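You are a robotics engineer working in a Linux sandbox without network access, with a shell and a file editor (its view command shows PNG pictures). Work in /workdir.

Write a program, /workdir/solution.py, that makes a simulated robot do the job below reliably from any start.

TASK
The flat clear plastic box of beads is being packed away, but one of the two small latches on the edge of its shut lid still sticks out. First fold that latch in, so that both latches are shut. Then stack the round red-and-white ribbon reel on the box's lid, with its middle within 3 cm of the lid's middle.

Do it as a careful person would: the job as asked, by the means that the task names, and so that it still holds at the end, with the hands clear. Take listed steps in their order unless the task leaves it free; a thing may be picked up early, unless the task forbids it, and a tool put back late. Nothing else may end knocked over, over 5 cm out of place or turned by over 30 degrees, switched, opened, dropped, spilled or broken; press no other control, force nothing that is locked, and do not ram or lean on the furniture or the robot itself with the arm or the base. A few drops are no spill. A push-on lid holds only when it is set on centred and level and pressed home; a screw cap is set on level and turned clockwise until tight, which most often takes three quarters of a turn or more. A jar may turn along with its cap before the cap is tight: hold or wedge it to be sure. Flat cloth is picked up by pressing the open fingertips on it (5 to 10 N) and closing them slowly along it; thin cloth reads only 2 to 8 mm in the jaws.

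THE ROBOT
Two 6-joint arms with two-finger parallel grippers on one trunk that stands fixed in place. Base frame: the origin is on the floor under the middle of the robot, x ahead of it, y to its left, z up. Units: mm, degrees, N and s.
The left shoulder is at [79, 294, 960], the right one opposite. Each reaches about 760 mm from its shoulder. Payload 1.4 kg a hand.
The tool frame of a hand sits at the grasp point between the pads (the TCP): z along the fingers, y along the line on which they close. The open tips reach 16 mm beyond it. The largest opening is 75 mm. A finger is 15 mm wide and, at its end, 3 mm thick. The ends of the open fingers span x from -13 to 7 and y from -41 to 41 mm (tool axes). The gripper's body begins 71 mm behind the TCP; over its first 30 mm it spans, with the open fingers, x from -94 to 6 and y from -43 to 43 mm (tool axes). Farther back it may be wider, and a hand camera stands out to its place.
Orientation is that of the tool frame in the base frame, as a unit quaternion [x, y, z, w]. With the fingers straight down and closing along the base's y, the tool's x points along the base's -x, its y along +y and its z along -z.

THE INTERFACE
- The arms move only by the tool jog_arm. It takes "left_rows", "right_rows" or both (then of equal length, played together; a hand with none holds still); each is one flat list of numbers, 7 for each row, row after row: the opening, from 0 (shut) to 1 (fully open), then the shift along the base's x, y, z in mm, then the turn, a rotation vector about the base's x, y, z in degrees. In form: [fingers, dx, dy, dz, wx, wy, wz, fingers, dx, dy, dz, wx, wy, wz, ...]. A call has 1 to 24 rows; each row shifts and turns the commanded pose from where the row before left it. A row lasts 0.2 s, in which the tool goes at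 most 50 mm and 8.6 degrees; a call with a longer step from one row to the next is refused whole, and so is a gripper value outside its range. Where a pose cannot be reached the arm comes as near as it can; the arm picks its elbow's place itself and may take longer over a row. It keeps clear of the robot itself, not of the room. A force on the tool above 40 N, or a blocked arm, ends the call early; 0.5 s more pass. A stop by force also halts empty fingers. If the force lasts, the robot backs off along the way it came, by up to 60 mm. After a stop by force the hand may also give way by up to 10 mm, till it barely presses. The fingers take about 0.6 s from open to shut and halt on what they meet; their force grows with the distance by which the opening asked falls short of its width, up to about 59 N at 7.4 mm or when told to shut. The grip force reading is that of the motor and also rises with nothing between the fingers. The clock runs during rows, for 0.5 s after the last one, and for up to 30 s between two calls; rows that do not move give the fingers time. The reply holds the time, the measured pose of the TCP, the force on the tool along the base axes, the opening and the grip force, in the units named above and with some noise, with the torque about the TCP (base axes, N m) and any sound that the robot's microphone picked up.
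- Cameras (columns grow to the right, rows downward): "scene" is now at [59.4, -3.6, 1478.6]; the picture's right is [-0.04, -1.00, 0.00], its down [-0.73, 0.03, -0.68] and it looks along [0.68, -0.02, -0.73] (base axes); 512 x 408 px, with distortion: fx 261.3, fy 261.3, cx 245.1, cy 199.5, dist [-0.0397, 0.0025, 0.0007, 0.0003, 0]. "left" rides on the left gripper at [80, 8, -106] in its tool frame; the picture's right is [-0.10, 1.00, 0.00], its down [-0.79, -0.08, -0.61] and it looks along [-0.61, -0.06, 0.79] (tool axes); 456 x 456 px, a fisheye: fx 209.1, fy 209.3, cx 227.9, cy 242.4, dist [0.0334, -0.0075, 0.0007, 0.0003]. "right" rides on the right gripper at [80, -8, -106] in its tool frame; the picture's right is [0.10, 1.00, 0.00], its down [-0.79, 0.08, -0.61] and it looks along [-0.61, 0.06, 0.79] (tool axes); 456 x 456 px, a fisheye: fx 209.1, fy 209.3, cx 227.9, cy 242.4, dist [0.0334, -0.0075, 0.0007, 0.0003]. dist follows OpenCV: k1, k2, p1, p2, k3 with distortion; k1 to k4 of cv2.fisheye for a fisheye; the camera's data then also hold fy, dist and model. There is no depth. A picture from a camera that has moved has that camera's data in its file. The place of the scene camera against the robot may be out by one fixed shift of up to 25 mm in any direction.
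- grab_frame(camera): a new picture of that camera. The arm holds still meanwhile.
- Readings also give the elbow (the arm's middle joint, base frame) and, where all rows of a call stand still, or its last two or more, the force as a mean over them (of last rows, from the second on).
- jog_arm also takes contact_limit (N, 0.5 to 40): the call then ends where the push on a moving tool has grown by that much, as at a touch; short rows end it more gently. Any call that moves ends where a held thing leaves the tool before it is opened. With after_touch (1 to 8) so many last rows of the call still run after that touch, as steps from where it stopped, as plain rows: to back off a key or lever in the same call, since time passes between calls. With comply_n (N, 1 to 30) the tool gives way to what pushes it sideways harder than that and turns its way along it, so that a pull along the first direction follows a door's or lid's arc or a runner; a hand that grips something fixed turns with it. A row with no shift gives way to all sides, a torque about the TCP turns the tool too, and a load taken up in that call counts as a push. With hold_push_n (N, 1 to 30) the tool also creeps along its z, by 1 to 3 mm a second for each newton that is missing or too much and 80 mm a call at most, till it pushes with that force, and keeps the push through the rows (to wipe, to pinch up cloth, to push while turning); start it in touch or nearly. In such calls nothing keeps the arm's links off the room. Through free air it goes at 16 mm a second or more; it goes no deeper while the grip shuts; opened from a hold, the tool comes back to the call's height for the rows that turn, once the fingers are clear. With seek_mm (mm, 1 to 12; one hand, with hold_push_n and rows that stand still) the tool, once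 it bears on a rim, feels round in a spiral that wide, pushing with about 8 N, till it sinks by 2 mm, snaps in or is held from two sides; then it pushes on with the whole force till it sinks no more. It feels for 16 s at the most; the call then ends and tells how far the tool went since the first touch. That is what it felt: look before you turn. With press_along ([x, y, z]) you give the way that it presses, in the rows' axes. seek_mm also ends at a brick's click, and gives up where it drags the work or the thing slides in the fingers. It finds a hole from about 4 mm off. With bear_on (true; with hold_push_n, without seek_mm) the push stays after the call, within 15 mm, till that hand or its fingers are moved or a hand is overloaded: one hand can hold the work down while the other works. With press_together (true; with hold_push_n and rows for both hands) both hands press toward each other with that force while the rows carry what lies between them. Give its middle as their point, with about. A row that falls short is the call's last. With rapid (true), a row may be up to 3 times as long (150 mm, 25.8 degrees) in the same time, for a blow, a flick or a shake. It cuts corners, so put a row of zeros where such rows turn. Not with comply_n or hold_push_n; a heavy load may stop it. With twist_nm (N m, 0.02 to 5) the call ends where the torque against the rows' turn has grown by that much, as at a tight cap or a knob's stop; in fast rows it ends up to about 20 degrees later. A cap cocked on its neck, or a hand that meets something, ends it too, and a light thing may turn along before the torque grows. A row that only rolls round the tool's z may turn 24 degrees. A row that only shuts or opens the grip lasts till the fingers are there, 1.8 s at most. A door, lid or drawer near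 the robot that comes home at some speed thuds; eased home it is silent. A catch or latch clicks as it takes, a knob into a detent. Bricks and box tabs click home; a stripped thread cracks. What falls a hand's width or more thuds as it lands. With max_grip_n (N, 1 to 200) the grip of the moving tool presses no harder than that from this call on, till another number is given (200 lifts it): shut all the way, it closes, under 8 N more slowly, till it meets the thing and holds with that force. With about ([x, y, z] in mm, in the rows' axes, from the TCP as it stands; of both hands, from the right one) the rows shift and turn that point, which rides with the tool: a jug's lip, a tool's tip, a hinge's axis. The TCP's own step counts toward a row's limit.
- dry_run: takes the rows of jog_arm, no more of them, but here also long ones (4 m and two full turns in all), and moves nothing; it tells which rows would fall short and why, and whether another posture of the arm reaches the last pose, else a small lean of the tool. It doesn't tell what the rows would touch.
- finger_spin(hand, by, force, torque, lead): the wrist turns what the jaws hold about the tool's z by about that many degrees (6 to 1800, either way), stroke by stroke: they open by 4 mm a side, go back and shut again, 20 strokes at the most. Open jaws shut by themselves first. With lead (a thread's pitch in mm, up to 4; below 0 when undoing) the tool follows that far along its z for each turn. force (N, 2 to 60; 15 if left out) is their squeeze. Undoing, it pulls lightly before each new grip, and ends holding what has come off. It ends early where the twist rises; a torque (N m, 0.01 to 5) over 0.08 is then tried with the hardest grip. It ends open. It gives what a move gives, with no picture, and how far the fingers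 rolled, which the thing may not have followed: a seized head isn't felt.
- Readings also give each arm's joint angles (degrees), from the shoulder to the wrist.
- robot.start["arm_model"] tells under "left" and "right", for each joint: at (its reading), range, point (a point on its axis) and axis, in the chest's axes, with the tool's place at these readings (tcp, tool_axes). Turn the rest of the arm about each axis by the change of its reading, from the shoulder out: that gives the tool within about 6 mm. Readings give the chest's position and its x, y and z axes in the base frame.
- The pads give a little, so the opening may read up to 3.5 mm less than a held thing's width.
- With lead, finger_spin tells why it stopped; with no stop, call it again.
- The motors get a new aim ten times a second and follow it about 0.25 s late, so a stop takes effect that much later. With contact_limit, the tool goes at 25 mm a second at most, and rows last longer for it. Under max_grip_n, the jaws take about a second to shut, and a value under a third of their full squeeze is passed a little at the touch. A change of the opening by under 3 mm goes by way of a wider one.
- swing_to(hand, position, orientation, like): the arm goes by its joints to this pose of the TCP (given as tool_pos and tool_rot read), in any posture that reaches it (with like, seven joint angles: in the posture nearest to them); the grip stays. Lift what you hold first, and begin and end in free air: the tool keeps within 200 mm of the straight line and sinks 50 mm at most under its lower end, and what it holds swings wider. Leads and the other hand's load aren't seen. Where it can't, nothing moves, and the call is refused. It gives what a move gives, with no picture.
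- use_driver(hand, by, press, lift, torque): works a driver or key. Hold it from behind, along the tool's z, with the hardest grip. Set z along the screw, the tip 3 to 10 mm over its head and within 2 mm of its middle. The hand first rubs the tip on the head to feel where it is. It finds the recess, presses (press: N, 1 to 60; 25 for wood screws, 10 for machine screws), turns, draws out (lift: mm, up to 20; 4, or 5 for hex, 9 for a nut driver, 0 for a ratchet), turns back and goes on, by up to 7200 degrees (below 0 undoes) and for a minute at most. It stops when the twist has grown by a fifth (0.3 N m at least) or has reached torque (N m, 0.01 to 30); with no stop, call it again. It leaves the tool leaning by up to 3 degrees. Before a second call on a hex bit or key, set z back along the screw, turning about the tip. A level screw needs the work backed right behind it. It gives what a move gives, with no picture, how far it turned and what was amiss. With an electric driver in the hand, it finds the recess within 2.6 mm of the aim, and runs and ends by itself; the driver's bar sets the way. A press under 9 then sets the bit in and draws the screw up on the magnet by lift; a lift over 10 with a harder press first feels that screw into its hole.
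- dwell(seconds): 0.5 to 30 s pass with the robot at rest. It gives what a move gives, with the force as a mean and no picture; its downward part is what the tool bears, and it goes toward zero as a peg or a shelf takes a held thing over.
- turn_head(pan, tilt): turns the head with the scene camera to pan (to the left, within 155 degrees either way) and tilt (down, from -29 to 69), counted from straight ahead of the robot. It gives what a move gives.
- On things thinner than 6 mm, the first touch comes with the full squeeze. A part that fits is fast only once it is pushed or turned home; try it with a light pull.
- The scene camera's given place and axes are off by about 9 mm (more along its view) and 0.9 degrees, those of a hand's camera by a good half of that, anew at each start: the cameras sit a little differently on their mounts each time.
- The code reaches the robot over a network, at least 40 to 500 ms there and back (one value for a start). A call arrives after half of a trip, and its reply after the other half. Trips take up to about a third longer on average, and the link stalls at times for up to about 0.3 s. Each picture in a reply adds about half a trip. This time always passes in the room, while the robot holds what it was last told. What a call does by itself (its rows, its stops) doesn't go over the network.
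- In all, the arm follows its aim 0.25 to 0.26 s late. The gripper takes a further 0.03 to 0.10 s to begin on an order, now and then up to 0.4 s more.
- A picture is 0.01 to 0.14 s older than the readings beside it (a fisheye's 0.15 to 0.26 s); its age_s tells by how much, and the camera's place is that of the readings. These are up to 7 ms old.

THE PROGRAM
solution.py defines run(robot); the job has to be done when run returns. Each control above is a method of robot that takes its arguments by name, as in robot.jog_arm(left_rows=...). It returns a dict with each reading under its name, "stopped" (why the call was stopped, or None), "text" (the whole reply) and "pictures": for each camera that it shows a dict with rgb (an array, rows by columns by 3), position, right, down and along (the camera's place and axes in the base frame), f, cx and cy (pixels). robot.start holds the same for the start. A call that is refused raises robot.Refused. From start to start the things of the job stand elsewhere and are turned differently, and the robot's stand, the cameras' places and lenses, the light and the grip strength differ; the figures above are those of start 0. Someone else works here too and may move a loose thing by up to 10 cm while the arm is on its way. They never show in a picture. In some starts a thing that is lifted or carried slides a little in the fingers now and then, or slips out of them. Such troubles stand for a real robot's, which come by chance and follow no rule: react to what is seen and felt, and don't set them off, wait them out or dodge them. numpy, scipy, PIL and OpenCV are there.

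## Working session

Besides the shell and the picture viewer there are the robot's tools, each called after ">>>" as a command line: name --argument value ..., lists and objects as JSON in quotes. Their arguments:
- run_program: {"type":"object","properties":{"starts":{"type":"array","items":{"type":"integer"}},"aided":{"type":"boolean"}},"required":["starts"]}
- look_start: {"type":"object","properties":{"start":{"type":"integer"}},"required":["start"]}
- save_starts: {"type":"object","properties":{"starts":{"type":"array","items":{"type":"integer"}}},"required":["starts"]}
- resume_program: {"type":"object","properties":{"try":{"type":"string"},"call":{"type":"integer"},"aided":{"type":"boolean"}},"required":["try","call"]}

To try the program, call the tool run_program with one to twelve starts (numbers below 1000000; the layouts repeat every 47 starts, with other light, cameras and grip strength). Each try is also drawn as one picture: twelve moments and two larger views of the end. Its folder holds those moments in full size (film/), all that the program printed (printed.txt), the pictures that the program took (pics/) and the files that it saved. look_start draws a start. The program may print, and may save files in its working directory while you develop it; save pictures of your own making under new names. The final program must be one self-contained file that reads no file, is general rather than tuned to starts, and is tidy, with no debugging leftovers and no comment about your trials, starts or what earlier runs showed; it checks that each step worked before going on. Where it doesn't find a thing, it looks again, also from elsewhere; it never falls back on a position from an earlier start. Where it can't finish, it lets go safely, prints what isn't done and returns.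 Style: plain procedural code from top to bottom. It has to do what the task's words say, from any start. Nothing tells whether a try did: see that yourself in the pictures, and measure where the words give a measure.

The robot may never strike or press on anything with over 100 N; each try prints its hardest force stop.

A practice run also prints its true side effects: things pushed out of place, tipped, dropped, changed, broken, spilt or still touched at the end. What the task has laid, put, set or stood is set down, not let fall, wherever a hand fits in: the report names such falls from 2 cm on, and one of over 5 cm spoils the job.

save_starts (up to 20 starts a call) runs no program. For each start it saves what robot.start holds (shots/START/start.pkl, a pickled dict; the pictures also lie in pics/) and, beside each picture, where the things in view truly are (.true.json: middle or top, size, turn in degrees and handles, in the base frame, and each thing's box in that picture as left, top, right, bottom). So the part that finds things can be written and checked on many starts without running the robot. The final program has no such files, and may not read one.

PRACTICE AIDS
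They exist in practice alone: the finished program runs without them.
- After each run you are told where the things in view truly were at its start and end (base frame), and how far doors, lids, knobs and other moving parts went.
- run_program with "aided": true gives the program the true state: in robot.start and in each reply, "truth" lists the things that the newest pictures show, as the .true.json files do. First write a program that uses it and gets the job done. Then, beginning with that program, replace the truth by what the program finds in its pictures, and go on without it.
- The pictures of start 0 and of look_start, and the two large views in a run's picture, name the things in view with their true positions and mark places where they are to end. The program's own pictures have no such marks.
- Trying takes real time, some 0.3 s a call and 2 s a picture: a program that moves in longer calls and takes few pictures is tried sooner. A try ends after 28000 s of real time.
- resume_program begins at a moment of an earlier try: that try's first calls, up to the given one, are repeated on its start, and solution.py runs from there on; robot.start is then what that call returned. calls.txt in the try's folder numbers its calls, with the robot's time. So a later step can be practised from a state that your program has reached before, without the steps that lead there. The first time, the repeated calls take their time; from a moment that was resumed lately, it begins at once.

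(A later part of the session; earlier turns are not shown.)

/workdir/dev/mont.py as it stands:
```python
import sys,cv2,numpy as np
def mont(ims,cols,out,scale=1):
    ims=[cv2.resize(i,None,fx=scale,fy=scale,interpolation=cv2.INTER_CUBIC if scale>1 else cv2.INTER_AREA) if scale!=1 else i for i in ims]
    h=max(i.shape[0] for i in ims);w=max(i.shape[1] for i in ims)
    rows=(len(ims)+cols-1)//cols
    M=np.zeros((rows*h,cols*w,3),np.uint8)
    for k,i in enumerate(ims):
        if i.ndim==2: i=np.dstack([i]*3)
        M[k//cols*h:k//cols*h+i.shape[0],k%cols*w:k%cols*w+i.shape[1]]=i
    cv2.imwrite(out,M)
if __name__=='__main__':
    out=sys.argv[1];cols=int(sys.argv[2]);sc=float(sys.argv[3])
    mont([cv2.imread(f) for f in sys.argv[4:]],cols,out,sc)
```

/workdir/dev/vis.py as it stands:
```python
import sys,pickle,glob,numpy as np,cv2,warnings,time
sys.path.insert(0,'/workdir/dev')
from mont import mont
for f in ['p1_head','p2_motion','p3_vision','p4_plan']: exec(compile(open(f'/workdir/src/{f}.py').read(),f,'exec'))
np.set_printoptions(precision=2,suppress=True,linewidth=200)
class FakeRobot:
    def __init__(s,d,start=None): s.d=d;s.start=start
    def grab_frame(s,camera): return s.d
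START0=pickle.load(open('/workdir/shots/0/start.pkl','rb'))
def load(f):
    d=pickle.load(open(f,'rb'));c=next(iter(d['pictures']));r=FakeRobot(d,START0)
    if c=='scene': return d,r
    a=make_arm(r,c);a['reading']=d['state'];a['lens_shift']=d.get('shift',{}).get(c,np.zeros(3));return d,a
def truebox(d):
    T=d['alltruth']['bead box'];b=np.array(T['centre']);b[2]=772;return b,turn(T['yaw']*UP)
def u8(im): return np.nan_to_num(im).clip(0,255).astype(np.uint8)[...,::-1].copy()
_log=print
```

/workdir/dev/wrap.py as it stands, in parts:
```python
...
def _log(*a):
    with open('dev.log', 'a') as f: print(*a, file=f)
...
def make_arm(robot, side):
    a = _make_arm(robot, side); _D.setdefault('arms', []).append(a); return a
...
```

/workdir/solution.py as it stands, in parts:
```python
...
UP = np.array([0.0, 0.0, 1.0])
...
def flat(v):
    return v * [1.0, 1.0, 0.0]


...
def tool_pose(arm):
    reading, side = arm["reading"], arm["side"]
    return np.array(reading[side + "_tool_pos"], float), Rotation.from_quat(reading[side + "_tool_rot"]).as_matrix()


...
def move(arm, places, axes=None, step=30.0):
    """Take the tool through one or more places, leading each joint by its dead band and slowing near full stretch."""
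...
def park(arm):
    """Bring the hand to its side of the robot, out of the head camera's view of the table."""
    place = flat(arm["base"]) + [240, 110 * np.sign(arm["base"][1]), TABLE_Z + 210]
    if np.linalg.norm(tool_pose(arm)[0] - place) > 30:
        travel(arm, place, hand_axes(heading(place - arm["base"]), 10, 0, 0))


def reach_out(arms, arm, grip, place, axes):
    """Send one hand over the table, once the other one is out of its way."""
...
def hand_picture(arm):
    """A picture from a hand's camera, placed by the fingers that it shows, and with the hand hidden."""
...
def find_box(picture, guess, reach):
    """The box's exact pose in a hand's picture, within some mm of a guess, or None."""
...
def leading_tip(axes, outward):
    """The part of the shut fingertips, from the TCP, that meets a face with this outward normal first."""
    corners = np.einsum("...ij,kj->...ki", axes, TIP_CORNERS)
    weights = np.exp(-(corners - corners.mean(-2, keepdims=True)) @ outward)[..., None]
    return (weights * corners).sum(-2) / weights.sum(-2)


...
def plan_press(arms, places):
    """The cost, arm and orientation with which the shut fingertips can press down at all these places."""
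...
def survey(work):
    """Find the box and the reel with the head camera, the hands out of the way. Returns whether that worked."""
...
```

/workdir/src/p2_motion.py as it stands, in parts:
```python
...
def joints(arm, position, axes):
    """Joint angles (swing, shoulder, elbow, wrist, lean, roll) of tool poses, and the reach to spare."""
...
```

```bash
cd /workdir; sed -n '/^STACK/,$p' runs/020_start1/dev.log | grep -v GRAB | sed 's/stack_reel>//; s/carry_reel>//; s/\[543.0, 149.0, 760.0\] 131.0//' | cut -c1-200; for s in 13 4; do sed -n '/^STACK/,$p' runs/020_start$s/dev.log | grep -E '^[ A-Z]' | cut -c1-200; done
```

```text
STACK False [-175.4  144.9    0. ]
  carry inf left [10. 10.] [ 0. -0. -0.]
SLIDE [-115.9  -31.1    0. ] [-21.9   9.9   0. ] 60.858450544502645 left
24 45.1 l slide_reel>reach_out>travel [677.2, 43.9, 851.5] F [-8.5, 4.8, 0.9] o 0.1 39.9 | 0.1  [726.0, 4.0, 758.0] 0
25 46.3 l slide_reel>reach_out>travel [687.2, 16.6, 849.8] F [-7.8, 5.1, -0.4] o 0.1 39.8 | 0.1  [726.0, 4.0, 758.0] 0
  reel score 0.77 rest 0.01 [728.6  -1.9 772. ] [-2.4 -0.9] [-1.1  0.7  0.1]
27 48.2 l slide_reel [690.8, 14.0, 821.4] F [11.6, -4.4, -1.3] o 0.1 40.0 | 0.1  [726.0, 4.0, 758.0] 0
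  reel score 0.78 rest 0.01 [726.7  -1.7 765.7] [-2.3 -0.8] [ 0.7 -2.1 -3.4]
29 50.0 l slide_reel [691.8, 12.0, 786.6] F [-0.4, 0.5, 1.5] o 0.1 39.7 | 0.1  [726.0, 4.0, 758.0] 0
30 51.2 l slide_reel [697.5, 12.4, 784.2] F [3.9, -2.3, 2.3] o 0.1 40.0 | 0.1  [730.0, 2.0, 758.0] 0
31 56.0 l slide_reel [590.5, -24.1, 784.1] F [6.4, -4.1, -1.2] o 0.1 40.5 | 0.1  [625.0, -30.0, 758.0] 0
32 57.6 l slide_reel [581.9, -20.2, 784.1] F [6.5, -2.6, -1.4] o 0.1 39.8 | 0.1  [617.0, -27.0, 758.0] 0
33 58.9 l slide_reel [581.3, -17.7, 809.2] F [-0.5, 0.5, -1.8] o 0.1 40.0 | 0.1  [617.0, -26.0, 758.0] 0
34 59.9 l survey>park>travel [579.7, -16.4, 844.9] F [-4.2, 2.9, -1.7] o 0.1 40.1 | 0.1  [617.0, -26.0, 758.0] 0
35 64.9 l survey>park>travel [298.8, 409.7, 959.7] F [3.3, 0.5, 0.6] o 0.1 39.7 | 0.1  [617.0, -26.0, 758.0] 0
SURVEY reel 0.64 box 0.68 [610. -27. 766.] [542.6 147.9 773. ] 130
STACK False [-67.4 174.9   0. ]
  carry 9.814377914256829 left [47.5 47.5] [ 0. -0. -0.]
37 68.9 l reach_out>travel [503.6, 157.2, 861.2] F [-1.0, 0.8, 1.6] o 74.8 0.1 | 0.1  [617.0, -26.0, 758.0] 0
  box score 0.61 [9.7 1.  0. ]
  box share 0.96 [548.7 150.  776.4] [ 1.9 -0.9 -0.9]
39 71.9 l travel [585.7, -9.9, 837.3] F [-6.5, 3.7, 1.6] o 74.8 0.2 | 0.1  [617.0, -26.0, 758.0] 0
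  reel score 0.83 rest 0.07 [619.3 -30.8 768.8] [-1.8 -1. ] [-10.    7.1   9. ]
  carry 7.7120015212941295 [48.6 47.8] [ 0. -0. -0.]
41 74.1 l grip_reel>move_exactly [593.0, -15.8, 793.3] F [-4.3, 3.1, 1.7] o 74.8 0.1 | 0.1  [617.0, -26.0, 758.0] 0
  reel score 0.86 rest 0.14 [620.7 -32.5 769.1] [-2.8 -1. ] [-14.    9.1   6.3]
43 75.8 l grip_reel>move_exactly [594.1, -18.9, 769.1] F [-9.2, 7.3, 3.6] o 74.8 0.0 | 0.1  [617.0, -26.0, 758.0] 0
44 76.6 l grip_reel>move_exactly [598.1, -17.8, 770.7] F [-8.8, 4.6, 2.2] o 74.8 0.0 | 0.1  [617.0, -26.0, 758.0] 0
45 77.8 l grip_reel>move_exactly [616.3, -31.2, 771.3] F [-8.3, 5.6, 2.4] o 74.8 0.1 | 0.1  [617.0, -26.0, 758.0] 0
46 79.2 l grip_reel>set_grip [616.7, -31.4, 771.5] F [-7.1, 4.4, 2.1] o 71.0 20.6 | 0.1  [617.0, -28.0, 758.0] 0
47 80.7 l move_exactly [616.4, -31.2, 808.7] F [4.6, -2.1, -3.3] o 71.0 20.3 | 0.1  [616.0, -27.0, 794.0] 1
48 83.6 l carry_reel [544.9, 151.8, 814.6] F [5.8, -2.4, -0.7] o 71.0 19.8 | 0.1  [543.0, 152.0, 802.0] 1
  box score 0.71 [-3.8  4.7  0.1]
50 86.1 l carry_reel [544.2, 154.2, 792.4] F [-1.9, 0.0, 5.6] o 71.0 20.5 | 0.1  [543.0, 155.0, 781.0] 0
  set down [ 3.5 -1.7 -2.7]
51 87.7 l let_go>set_grip [544.4, 154.2, 793.0] F [-0.3, 0.7, 1.1] o 74.8 0.0 | 0.1  [543.0, 155.0, 781.0] 0
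52 89.8 l let_go [530.5, 158.5, 837.3] F [-1.5, 0.8, -4.2] o 74.8 0.1 | 0.0  [543.0, 155.0, 781.0] 0
53 90.6 l survey>park>travel [531.2, 159.0, 850.6] F [-0.9, 0.7, -2.3] o 74.8 0.2 | 0.0  [543.0, 155.0, 781.0] 0
54 93.8 l survey>park>travel [301.7, 409.6, 961.9] F [1.4, 0.1, -1.0] o 74.8 0.0 | 0.0  [543.0, 155.0, 781.0] 0
SURVEY reel 0.57 box 0.65 [556. 156. 766.] [542.6 147.9 773. ] 130
STACK True [ 3.5 -3.  -0. ]
STACK False [185.2 222.    0. ]
  carry 27.825355103852054 left [47.5 57.5] [ 0. -0. -0.]
  box score 0.59 [ 11.3   9.4 -20.9]
  box share 0.96 [744.3 105.3 756. ] [ 5.3  2.6 -1.2]
  reel score 0.83 rest 0.06 [ 560.  -117.9  752. ] [ 0.  -5.6] [ 3.9 -2.4 -2.1]
  carry 52.06899065083405 [44.  53.7] [15.4 -4.4 -0. ]
  reel score 0.85 rest 0.14 [ 560.5 -126.3  751.7] [-0.5 -5.1] [-9.   9.2  6.6]
  box score 0.48 [ 12.8 -13.9  -1.9]
  set down [-1.9  1.7  8.4]
SURVEY reel 0.52 box 0.64 [745. 105. 766.] [732.6  97.5 773. ] 27
STACK True [ 9.8 -5.1 -0. ]
STACK False [ 30.2 170.7   0. ]
  carry 19.968151144382468 left [47.5 47.5] [ 0. -0. -0.]
  box score 0.66 [-2.2  4.1  6.6]
  box share 0.95 [662.9 160.8 779.4] [-0.9 -0.9 -1.1]
  reel score 0.82 rest 0.06 [632.6 -15.6 771. ] [-1.2  1.5] [ 1.2 -1.   0. ]
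  carry 8.887438443419708 [49.4 48.6] [ 0. -0. -0.]
  reel score 0.85 rest 0.13 [634.2 -16.2 771.3] [-2.3  1.9] [ 1.6 -0.6  0.3]
  box score 0.66 [-3.3  5.4 -0.1]
  set down [ 1.1 -0.1 -2.5]
SURVEY reel 0.57 box 0.64 [682. 168. 766.] [664.2 158.7 773. ] 50
STACK True [ 2.8 -3.8 -0. ]
```

```bash
cd /workdir; cp solution.py dev/sol_020.py; cat src/p?_*.py > solution.py; cat >> solution.py <<'E'
def drag(work, spot, shift, depth):
    box = work["box"]
    cost, arm, axes = plan_press(work["arms"], [box[0] + box[1] @ spot, box[0] + box[1] @ spot + shift])
    tip = leading_tip(axes, UP)
    _log('DRAG', spot, shift, depth, cost, box[1] @ spot)
    reach_out(work["arms"], arm, 0, box[0] + box[1] @ spot - tip + 70 * UP, axes)
    box = find_box(hand_picture(arm), box, 54)
    start = box[0] + box[1] @ spot - tip
    move(arm, [start + 10 * UP, start - depth * UP], axes, 8)
    move(arm, [start - depth * UP, start + shift - depth * UP], axes, 8)
    move(arm, tool_pose(arm)[0] + 30 * UP, axes, 10)
def run(robot):
    arms = [make_arm(robot, side) for side in ("left", "right")]
    work = {"robot": robot, "arms": arms, "head": None, "head_shift": np.zeros(3), "touched": False, "shifted": 0j, "turned": 1 + 0j}
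    for arm in arms:
        park(arm)
        hand_picture(arm)
    for spot, shift, depth in ([0, 0, 0], [-60, 15, 0], 12), ([0, 0, 0], [-60, 15, 0], 25), ([-70, 0, 0], [-60, -20, 0], 14), ([-70, 0, 0], [60, 20, 0], 25):
        survey(work)
        drag(work, np.array(spot, float), np.array(shift, float), depth)
    survey(work)
E
cat dev/wrap.py >> solution.py
```

```text
(no output)
```

>>> run_program --starts '[43]' --aided true

```text
start 43: the program ran to its end; ended at 106 s after 40 calls; force stops 0; side effects: none; picture: runs/021_start43/film.png
truly, at the start (base frame, mm): ribbon reel middle [686.0, -134.0, 758.0], turned -66.0 degrees; bead box middle [690.0, 112.0, 760.0], turned -70.0 degrees; bead box lid middle [690.0, 112.0, 772.0], turned to -0.0 degrees (shut 0.0, open 184.0)
truly, at the end (base frame, mm): left bead box latch middle [769.0, 179.0, 772.0], turned to 69.8 degrees (shut 0.0, open 70.0); ribbon reel middle [686.0, -134.0, 758.0], turned -66.0 degrees; bead box middle [709.0, 117.0, 760.0], turned -80.0 degrees
truly, parts that move: bead box lid turns from 0 (shut) to 184 (open) degrees: -0 at the start, -0 to -0 on the way, -0 at the end; glue pot switch turns from 12 (shut) to -12 (open) degrees: 12 at the start, 12 to 12 on the way, 12 at the end; felt flower turns from 0 (shut) to 55 (open) degrees: 0.2 at the start, 0.2 to 0.2 on the way, 0.2 at the end; felt flower turns from 0 (shut) to 55 (open) degrees: 0 at the start, 0 to 0 on the way, 0 at the end; left bead box latch turns from 0 (shut) to 70 (open) degrees: 70 at the start, 69.8 to 70 on the way, 69.8 at the end; right bead box latch turns from 0 (shut) to 70 (open) degrees: -0 at the start, -0 to -0 on the way, -0 at the end; felt flower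 turns from 0 (shut) to 55 (open) degrees: 0.2 at the start, 0.2 to 0.2 on the way, 0.2 at the end; crackle bead turns from 0 (shut) to 55 (open) degrees: -0 at the start, -0 to -0 on the way, -0 at the end
```

```bash
cd /workdir; grep -E 'DRAG|drag|box s' runs/021_start43/dev.log | grep -v GRAB | cut -c1-150
```

```text
DRAG [0. 0. 0.] [-60.  15.   0.] 12 42.62964193714785 [0. 0. 0.]
7 15.9 l drag>reach_out>travel [647.8, 218.0, 877.6] F [-12.9, 1.8, -1.9] o 0.1 37.2 | None [690.0, 112.0, 760.0] -70.0 [686.0, -134.0, 758.0] 0
8 18.7 l drag>reach_out>travel [681.8, 102.6, 858.8] F [-8.1, 2.6, -0.2] o 0.1 37.2 | None [690.0, 112.0, 760.0] -70.0 [686.0, -134.0, 758.0] 0
  box score 0.75 [1.5 7.  0. ]
  box share 1.00 [688.2 108.4 775.4] [ 0.5 -0.5 -0.4]
10 23.0 l drag [686.3, 109.8, 789.8] F [0.6, -0.5, 3.2] o 0.1 36.9 | 70.0 [691.0, 112.0, 760.0] -70.0 [686.0, -134.0, 758.0] 0
11 26.4 l drag [632.1, 121.7, 789.8] F [11.3, -2.5, -2.2] o 0.1 38.0 | 70.0 [685.0, 113.0, 760.0] -69.0 [686.0, -134.0, 758.0] 0
12 28.2 l drag [630.5, 121.6, 816.2] F [-7.6, 2.6, -1.5] o 0.1 37.0 | 70.0 [685.0, 113.0, 760.0] -69.0 [686.0, -134.0, 758.0] 0
DRAG [0. 0. 0.] [-60.  15.   0.] 25 41.29553861729278 [0. 0. 0.]
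17 45.2 l drag>reach_out>travel [680.3, 103.2, 857.2] F [0.9, 0.1, 0.3] o 0.1 37.5 | 70.0 [685.0, 113.0, 760.0] -69.0 [686.0, -134.0, 758.0] 0
  box score 0.68 [1.5 7.  0. ]
  box share 1.00 [685.6 109.2 776.8] [-0.4 -1.2 -0.5]
19 49.8 l drag [688.6, 108.5, 788.4] F [-7.5, 1.4, 6.2] o 0.1 37.4 | 70.0 [687.0, 113.0, 760.0] -69.0 [686.0, -134.0, 758.0] 0
20 53.2 l drag [638.9, 120.0, 789.5] F [9.4, -2.7, -1.5] o 0.1 37.9 | 70.0 [676.0, 116.0, 760.0] -68.0 [686.0, -134.0, 758.0] 0
21 55.0 l drag [639.2, 120.1, 818.0] F [1.9, -1.5, -2.5] o 0.1 37.7 | 70.0 [676.0, 116.0, 760.0] -68.0 [686.0, -134.0, 758.0] 0
DRAG [-70.   0.   0.] [-60. -20.   0.] 14 25.563958217185753 [-27.4  64.4   0. ]
25 67.1 l drag>reach_out>travel [643.8, 171.6, 858.7] F [-13.8, 2.9, -0.5] o 0.1 37.0 | 70.0 [676.0, 116.0, 760.0] -68.0 [686.0, -134.0, 758.0] 0
  box score 0.70 [4.7 4.2 0. ]
  box share 1.00 [678.1 113.8 774.3] [ 1.  -0.9 -0.5]
27 71.7 l drag [651.9, 178.5, 789.0] F [-0.2, -1.7, 4.1] o 0.1 37.8 | 69.9 [676.0, 116.0, 760.0] -68.0 [686.0, -134.0, 758.0] 0
28 74.7 l drag [603.0, 159.4, 789.9] F [8.8, -1.6, -1.5] o 0.1 37.6 | 69.9 [665.0, 112.0, 760.0] -63.0 [686.0, -134.0, 758.0] 0
29 76.6 l drag [604.1, 160.7, 819.7] F [-2.6, -0.9, -1.3] o 0.1 36.8 | 69.9 [665.0, 112.0, 760.0] -63.0 [686.0, -134.0, 758.0] 0
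DRAG [-70.   0.   0.] [60. 20.  0.] 25 37.33336685748895 [-31.8  62.4   0. ]
33 87.8 l drag>reach_out>travel [627.8, 164.9, 856.5] F [-2.9, 1.7, 0.6] o 0.1 37.5 | 69.9 [665.0, 112.0, 760.0] -63.0 [686.0, -134.0, 758.0] 0
  box score 0.67 [-0.9  6.3  0. ]
  box share 0.97 [668.1 110.6 775.3] [ 0.4 -1.1  0.5]
35 92.5 l drag [642.8, 172.4, 787.4] F [-1.2, 0.0, 5.7] o 0.1 38.2 | 69.9 [671.0, 110.0, 760.0] -65.0 [686.0, -134.0, 758.0] 0
36 95.8 l drag [701.5, 184.4, 787.9] F [-8.2, -1.1, 4.9] o 0.1 38.1 | 69.9 [709.0, 117.0, 760.0] -80.0 [686.0, -134.0, 758.0] 0
37 98.0 l drag [702.0, 183.2, 816.9] F [-7.4, 1.6, 0.4] o 0.1 37.5 | 69.9 [709.0, 117.0, 760.0] -80.0 [686.0, -134.0, 758.0] 0
```

```bash
cd /workdir; python3 - <<'E'
s=open('solution.py').read()
s=s.replace("([0, 0, 0], [-60, 15, 0], 12), ([0, 0, 0], [-60, 15, 0], 25), ([-70, 0, 0], [-60, -20, 0], 14), ([-70, 0, 0], [60, 20, 0], 25)","([0, 0, 0], [-80, 15, 0], 9), ([0, 0, 0], [80, -15, 0], 9), ([-60, 0, 0], [-80, 0, 0], 12), ([-60, 0, 0], [0, -70, 0], 9)")
s=s.replace("    tip = leading_tip(axes, UP)\n    _log('DRAG'","    tip = leading_tip(axes, UP)\n    depth *= (np.linalg.norm(flat(box[0] + box[1] @ spot + shift / 2 - arm['base'])) / 270) ** 2\n    _log('DRAG'")
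open('solution.py','w').write(s)
E
```

```text
(no output)
```

>>> run_program --starts '[43,39,30]' --aided true

```text
start 43: the program ran to its end; ended at 116 s after 41 calls; force stops 0; side effects: bead box was pushed out of place; picture: runs/022_start43/film.png
truly, at the start (base frame, mm): ribbon reel middle [686.0, -134.0, 758.0], turned -66.0 degrees; bead box middle [690.0, 112.0, 760.0], turned -70.0 degrees; bead box lid middle [690.0, 112.0, 772.0], turned to -0.0 degrees (shut 0.0, open 184.0)
truly, at the end (base frame, mm): left bead box latch middle [708.0, 130.0, 772.0], turned to 69.8 degrees (shut 0.0, open 70.0); ribbon reel middle [686.0, -134.0, 758.0], turned -66.0 degrees; bead box middle [676.0, 50.0, 760.0], turned -58.0 degrees
truly, parts that move: bead box lid turns from 0 (shut) to 184 (open) degrees: -0 at the start, -0 to -0 on the way, -0 at the end; felt flower turns from 0 (shut) to 55 (open) degrees: 0.2 at the start, 0.2 to 0.2 on the way, 0.2 at the end; felt flower turns from 0 (shut) to 55 (open) degrees: 0 at the start, 0 to 0 on the way, 0 at the end; right bead box latch turns from 0 (shut) to 70 (open) degrees: -0 at the start, -0 to -0 on the way, -0 at the end; felt flower turns from 0 (shut) to 55 (open) degrees: 0.2 at the start, 0.2 to 0.2 on the way, 0.2 at the end; left bead box latch turns from 0 (shut) to 70 (open) degrees: 70 at the start, 69.8 to 70 on the way, 69.8 at the end; crackle bead turns from 0 (shut) to 55 (open) degrees: -0 at the start, -0 to -0 on the way, -0 at the end

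start 39: the program ran to its end; ended at 105 s after 40 calls; force stops 0; side effects: bead box was pushed out of place; picture: runs/022_start39/film.png
truly, at the start (base frame, mm): ribbon reel middle [594.0, -145.0, 758.0], turned -24.0 degrees; bead box middle [583.0, 160.0, 760.0], turned -124.0 degrees; bead box lid middle [583.0, 160.0, 772.0], turned to -0.0 degrees (shut 0.0, open 184.0); index card middle [680.0, 350.0, 751.0], turned -85.0 degrees
truly, at the end (base frame, mm): left bead box latch middle [729.0, 88.0, 772.0], turned to 69.8 degrees (shut 0.0, open 70.0); ribbon reel middle [594.0, -145.0, 758.0], turned -24.0 degrees; bead box middle [643.0, 85.0, 760.0], turned -124.0 degrees; tailor's chalk middle [661.0, -368.0, 753.0], turned -70.0 degrees; index card middle [680.0, 350.0, 751.0], turned -85.0 degrees; winder crank middle [553.0, 745.0, 802.0], turned to 0.0 degrees (shut 0.0, open 360.0)
truly, parts that move: bead box lid turns from 0 (shut) to 184 (open) degrees: -0 at the start, -0 to -0 on the way, -0 at the end; winder crank turns from 0 (shut) to 360 (open) degrees: 0 at the start, 0 to 0 on the way, 0 at the end; felt flower turns from 0 (shut) to 55 (open) degrees: 0.2 at the start, 0.2 to 0.2 on the way, 0.2 at the end; glue pot switch turns from 12 (shut) to -12 (open) degrees: 12 at the start, 12 to 12 on the way, 12 at the end; felt flower turns from 0 (shut) to 55 (open) degrees: 0 at the start, 0 to 0 on the way, 0 at the end; left bead box latch turns from 0 (shut) to 70 (open) degrees: 70 at the start, 69.8 to 70 on the way, 69.8 at the end; right bead box latch turns from 0 (shut) to 70 (open) degrees: -0 at the start, -0 to -0 on the way, -0 at the end; felt flower turns from 0 (shut) to 55 (open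) degrees: 0.2 at the start, 0.2 to 0.2 on the way, 0.2 at the end

start 30: the program ran to its end; ended at 97 s after 42 calls; force stops 0; side effects: bead box was pushed out of place; picture: runs/022_start30/film.png
truly, at the start (base frame, mm): ribbon reel middle [638.0, -66.0, 758.0], turned 100.0 degrees; bead box middle [608.0, 170.0, 760.0], turned -148.0 degrees; bead box lid middle [608.0, 170.0, 772.0], turned to -0.0 degrees (shut 0.0, open 184.0)
truly, at the end (base frame, mm): left bead box latch middle [751.0, 57.0, 772.0], turned to 69.8 degrees (shut 0.0, open 70.0); ribbon reel middle [638.0, -66.0, 758.0], turned 100.0 degrees; bead box middle [680.0, 107.0, 760.0], turned -161.0 degrees
truly, parts that move: bead box lid turns from 0 (shut) to 184 (open) degrees: -0 at the start, -0 to -0 on the way, -0 at the end; right bead box latch turns from 0 (shut) to 70 (open) degrees: -0 at the start, -0 to -0 on the way, -0 at the end; left bead box latch turns from 0 (shut) to 70 (open) degrees: 70 at the start, 69.8 to 70 on the way, 69.8 at the end; felt flower turns from 0 (shut) to 55 (open) degrees: 0.2 at the start, 0.2 to 0.2 on the way, 0.2 at the end; crackle bead turns from 0 (shut) to 55 (open) degrees: -0 at the start, -0 to -0 on the way, -0 at the end; glue pot switch turns from 12 (shut) to -12 (open) degrees: 12 at the start, 12 to 12 on the way, 12 at the end; felt flower turns from 0 (shut) to 55 (open) degrees: 0.2 at the start, 0.2 to 0.2 on the way, 0.2 at the end; felt flower turns from 0 (shut) to 55 (open) degrees: 0 at the start, 0 to 0 on the way, 0 at the end
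```

```bash
cd /workdir; for s in 43 39 30; do grep -E 'DRAG| drag \[' runs/022_start$s/dev.log | sed -E 's/ o [0-9.]+ [0-9.]+//; s/\[[^[]*758.0\] 0//; s/, 760.0//' | cut -c1-150; done
```

```text
DRAG [0. 0. 0.] [-80.  15.   0.] 47.53677105802098 43.58085465068851 [0. 0. 0.]
10 22.4 l drag [706.0, 103.7, 787.3] F [-0.3, 0.1, 7.7] | None [702.0, 108.0] -70.0 
11 27.1 l drag [639.0, 114.8, 787.5] F [7.6, -1.5, 1.3] | None [649.0, 119.0] -67.0 
12 29.1 l drag [637.6, 113.3, 816.7] F [-9.4, 3.4, 0.6] | None [649.0, 119.0] -67.0 
DRAG [0. 0. 0.] [ 80. -15.   0.] 53.874982371223744 62.53897252083802 [0. 0. 0.]
19 50.1 l drag [670.1, 110.0, 785.3] F [-5.8, 1.5, 7.4] | 69.9 [661.0, 115.0] -66.0 
20 55.2 l drag [743.3, 95.0, 783.7] F [-13.6, 3.3, 7.8] | 69.9 [662.0, 115.0] -66.0 
21 57.6 l drag [727.0, 99.4, 813.9] F [-2.7, 0.8, -1.9] | 69.9 [662.0, 115.0] -66.0 
DRAG [-60.   0.   0.] [-80.   0.   0.] 50.594563380697565 23.287417973376183 [-27.2  53.5   0. ]
28 77.3 l drag [661.2, 159.5, 786.9] F [-7.8, 2.1, 10.2] | 69.9 [682.0, 106.0] -72.0 
29 82.1 l drag [601.9, 156.9, 787.2] F [8.1, -0.4, 3.4] | 69.9 [642.0, 111.0] -57.0 
30 84.3 l drag [599.8, 156.1, 814.1] F [-8.2, 2.2, -0.3] | 69.9 [642.0, 111.0] -57.0 
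DRAG [-60.   0.   0.] [  0. -70.   0.] 41.57950700254753 23.055068873695163 [-34.   49.4   0. ]
36 100.6 l drag [628.7, 154.4, 786.7] F [-6.4, 1.5, 9.8] | 69.9 [661.0, 103.0] -60.0 
37 104.7 l drag [639.9, 94.9, 787.9] F [-5.7, 5.2, 7.6] | 69.8 [676.0, 50.0] -58.0 
38 108.4 l drag [635.5, 97.1, 813.4] F [-7.9, 2.4, 0.4] | 69.8 [676.0, 50.0] -58.0 
DRAG [0. 0. 0.] [-80.  15.   0.] 30.89239426514282 12.776514970138523 [0. 0. 0.]
9 18.3 l drag [579.5, 159.6, 787.1] F [2.6, 0.3, 11.9] | 70.0 [584.0, 159.0] -124.0 
10 22.1 l drag [533.2, 169.2, 786.8] F [5.8, -2.1, 2.5] | 70.0 [550.0, 166.0] -122.0 
11 23.7 l drag [532.3, 169.3, 814.7] F [-0.2, 0.7, -0.3] | 70.0 [550.0, 166.0] -122.0 
DRAG [0. 0. 0.] [ 80. -15.   0.] 36.990861562185685 22.998931620593183 [0. 0. 0.]
17 38.5 l drag [564.3, 156.7, 785.7] F [-4.7, 1.9, 10.0] | 70.0 [570.0, 158.0] -123.0 
18 42.6 l drag [639.7, 142.5, 786.5] F [-12.5, 3.3, 7.4] | 70.0 [646.0, 143.0] -123.0 
19 44.5 l drag [639.6, 142.0, 813.3] F [2.5, 0.1, 0.8] | 70.0 [646.0, 143.0] -123.0 
DRAG [-60.   0.   0.] [-80.   0.   0.] 56.941746645897304 33.12690024859921 [32.7 50.3  0. ]
26 64.3 l drag [701.1, 184.7, 784.8] F [-7.7, 2.5, 9.8] | 69.9 [670.0, 141.0] -130.0 
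27 69.1 l drag [637.3, 186.9, 785.4] F [7.5, 0.1, 2.7] | 69.9 [622.0, 136.0] -111.0 
28 71.2 l drag [636.8, 186.6, 813.6] F [-2.4, 0.7, 0.7] | 69.9 [622.0, 136.0] -111.0 
DRAG [-60.   0.   0.] [  0. -70.   0.] 44.570270010070566 27.999846416790085 [22.  55.8  0. ]
35 90.0 l drag [660.5, 186.7, 784.8] F [-2.2, 1.6, 8.7] | 69.9 [640.0, 133.0] -117.0 
36 93.9 l drag [670.8, 130.1, 785.3] F [-9.4, 5.0, 5.9] | 69.9 [643.0, 85.0] -124.0 
37 97.3 l drag [671.2, 130.4, 813.1] F [-6.8, 1.7, -0.4] | 69.9 [643.0, 85.0] -124.0 
DRAG [0. 0. 0.] [-80.  15.   0.] 34.935018096457675 18.70049299031626 [0. 0. 0.]
9 15.7 l drag [615.7, 164.8, 794.0] F [4.0, -0.7, 11.3] | 70.0 [609.0, 169.0] -148.0 
10 19.3 l drag [567.9, 173.4, 796.7] F [6.9, -1.4, 3.1] | 70.0 [572.0, 175.0] -148.0 
11 20.6 l drag [565.8, 173.7, 825.1] F [-9.0, 2.5, 0.5] | 70.0 [572.0, 175.0] -148.0 
DRAG [0. 0. 0.] [ 80. -15.   0.] 41.07292428484967 28.946309930070544 [0. 0. 0.]
18 37.1 l drag [590.1, 165.0, 794.2] F [-4.6, 0.5, 11.2] | 70.0 [601.0, 167.0] -147.0 
19 41.1 l drag [664.5, 150.1, 795.3] F [-9.9, 2.0, 8.0] | 70.0 [673.0, 153.0] -146.0 
20 43.1 l drag [664.5, 150.3, 826.5] F [-10.8, 1.5, 0.6] | 69.9 [673.0, 153.0] -146.0 
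DRAG [-60.   0.   0.] [-80.   0.   0.] 67.88562254657548 52.06251928098057 [49.4 34.   0. ]
28 62.5 l drag [755.6, 175.2, 799.4] F [-8.7, 0.8, 9.3] | 69.9 [701.0, 150.0] -150.0 
29 67.9 l drag [699.8, 176.7, 801.0] F [7.4, -0.8, 2.3] | 69.9 [660.0, 150.0] -145.0 
30 68.7 l drag [689.9, 176.9, 800.8] F [7.3, 0.4, 1.9] | 69.9 [651.0, 149.0] -144.0 
31 70.4 l drag [690.0, 177.5, 831.2] F [0.6, 0.0, -0.1] | 69.9 [651.0, 149.0] -144.0 
DRAG [-60.   0.   0.] [  0. -70.   0.] 54.73068363840737 49.33047770958054 [47.9 36.1  0. ]
37 84.5 l drag [720.8, 175.1, 798.9] F [-3.1, 0.8, 8.3] | 69.9 [673.0, 146.0] -148.0 
38 88.2 l drag [730.3, 115.5, 800.4] F [-9.1, 4.4, 7.1] | 69.9 [680.0, 107.0] -161.0 
39 90.4 l drag [707.9, 121.2, 827.6] F [6.6, -2.2, 0.7] | 69.9 [680.0, 107.0] -161.0 
```

```bash
cd /workdir/dev; cat > t.py <<'E'
from vis import *
for f in sorted(glob.glob('/workdir/runs/02[012]_start*/g*t.pkl')+glob.glob('/workdir/runs/015_start7/g*t.pkl')):
    d,a=load(f)
    if 'slide' in d['who'] or 'drag' in d['who']: print(f[14:],joints(a,*tool_pose(a))[0].round(),tool_pose(a)[1][2].round(2))
E
python3 t.py
```

```text
015_start7/g055_left.pkl [ -14.   29.  -26.    1.   -1. -100.] [ 0.02 -0.08 -1.  ]
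015_start7/g057_left.pkl [ -15.   30.  -33.   10.   -1. -100.] [ 0.03 -0.11 -0.99]
020_start1/g026_left.pkl [-26.  16. -16.  40.  -9.  97.] [-0.05  0.66 -0.75]
020_start1/g028_left.pkl [-26.  13. -17.  44.  -9.  96.] [-0.05  0.66 -0.75]
021_start43/g009_left.pkl [-19.  21. -18.  28.  -9. 103.] [-0.02  0.53 -0.85]
021_start43/g018_left.pkl [ -16.   21.  -20.   29.    9. -104.] [-0.02 -0.52 -0.85]
021_start43/g026_left.pkl [  -9.   29.  -29.   21.    4. -102.] [ 0.01 -0.35 -0.94]
021_start43/g034_left.pkl [ -12.   43.  -61.   48.    9. -104.] [-0.01 -0.52 -0.85]
022_start30/g008_left.pkl [ -10.   30.  -32.   17.   -1. -100.] [ 0.07 -0.26 -0.96]
022_start30/g017_left.pkl [-20.  51. -73.  47.  -3. 102.] [ 0.03  0.42 -0.9 ]
022_start30/g027_left.pkl [ -10.   19.  -18.   35.    9. -104.] [ 0.02 -0.6  -0.8 ]
022_start30/g036_left.pkl [ -9.  28. -34.  42.   3. -95.] [ 0.   -0.58 -0.81]
022_start39/g008_left.pkl [-10.  33. -35.  12.  -1. -92.] [ 0.02 -0.17 -0.99]
022_start39/g016_left.pkl [ -10.   53.  -75.   41.   -2. -100.] [ 0.08 -0.33 -0.94]
022_start39/g025_left.pkl [-13.  26. -26.  26.  -4. 102.] [ 0.04  0.43 -0.9 ]
022_start39/g034_left.pkl [ -6.  35. -44.  34.  -2. -93.] [ 0.06 -0.42 -0.91]
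022_start43/g009_left.pkl [ -16.   19.  -16.   27.    9. -104.] [-0.02 -0.52 -0.85]
022_start43/g018_left.pkl [-19.  43. -67.  64.  -9. 104.] [ 0.03  0.65 -0.76]
022_start43/g027_left.pkl [  -9.   31.  -34.   24.   -2. -101.] [ 0.09 -0.33 -0.94]
022_start43/g035_left.pkl [-10.  37. -46.  29.  -2. -92.] [ 0.05 -0.34 -0.94]
```

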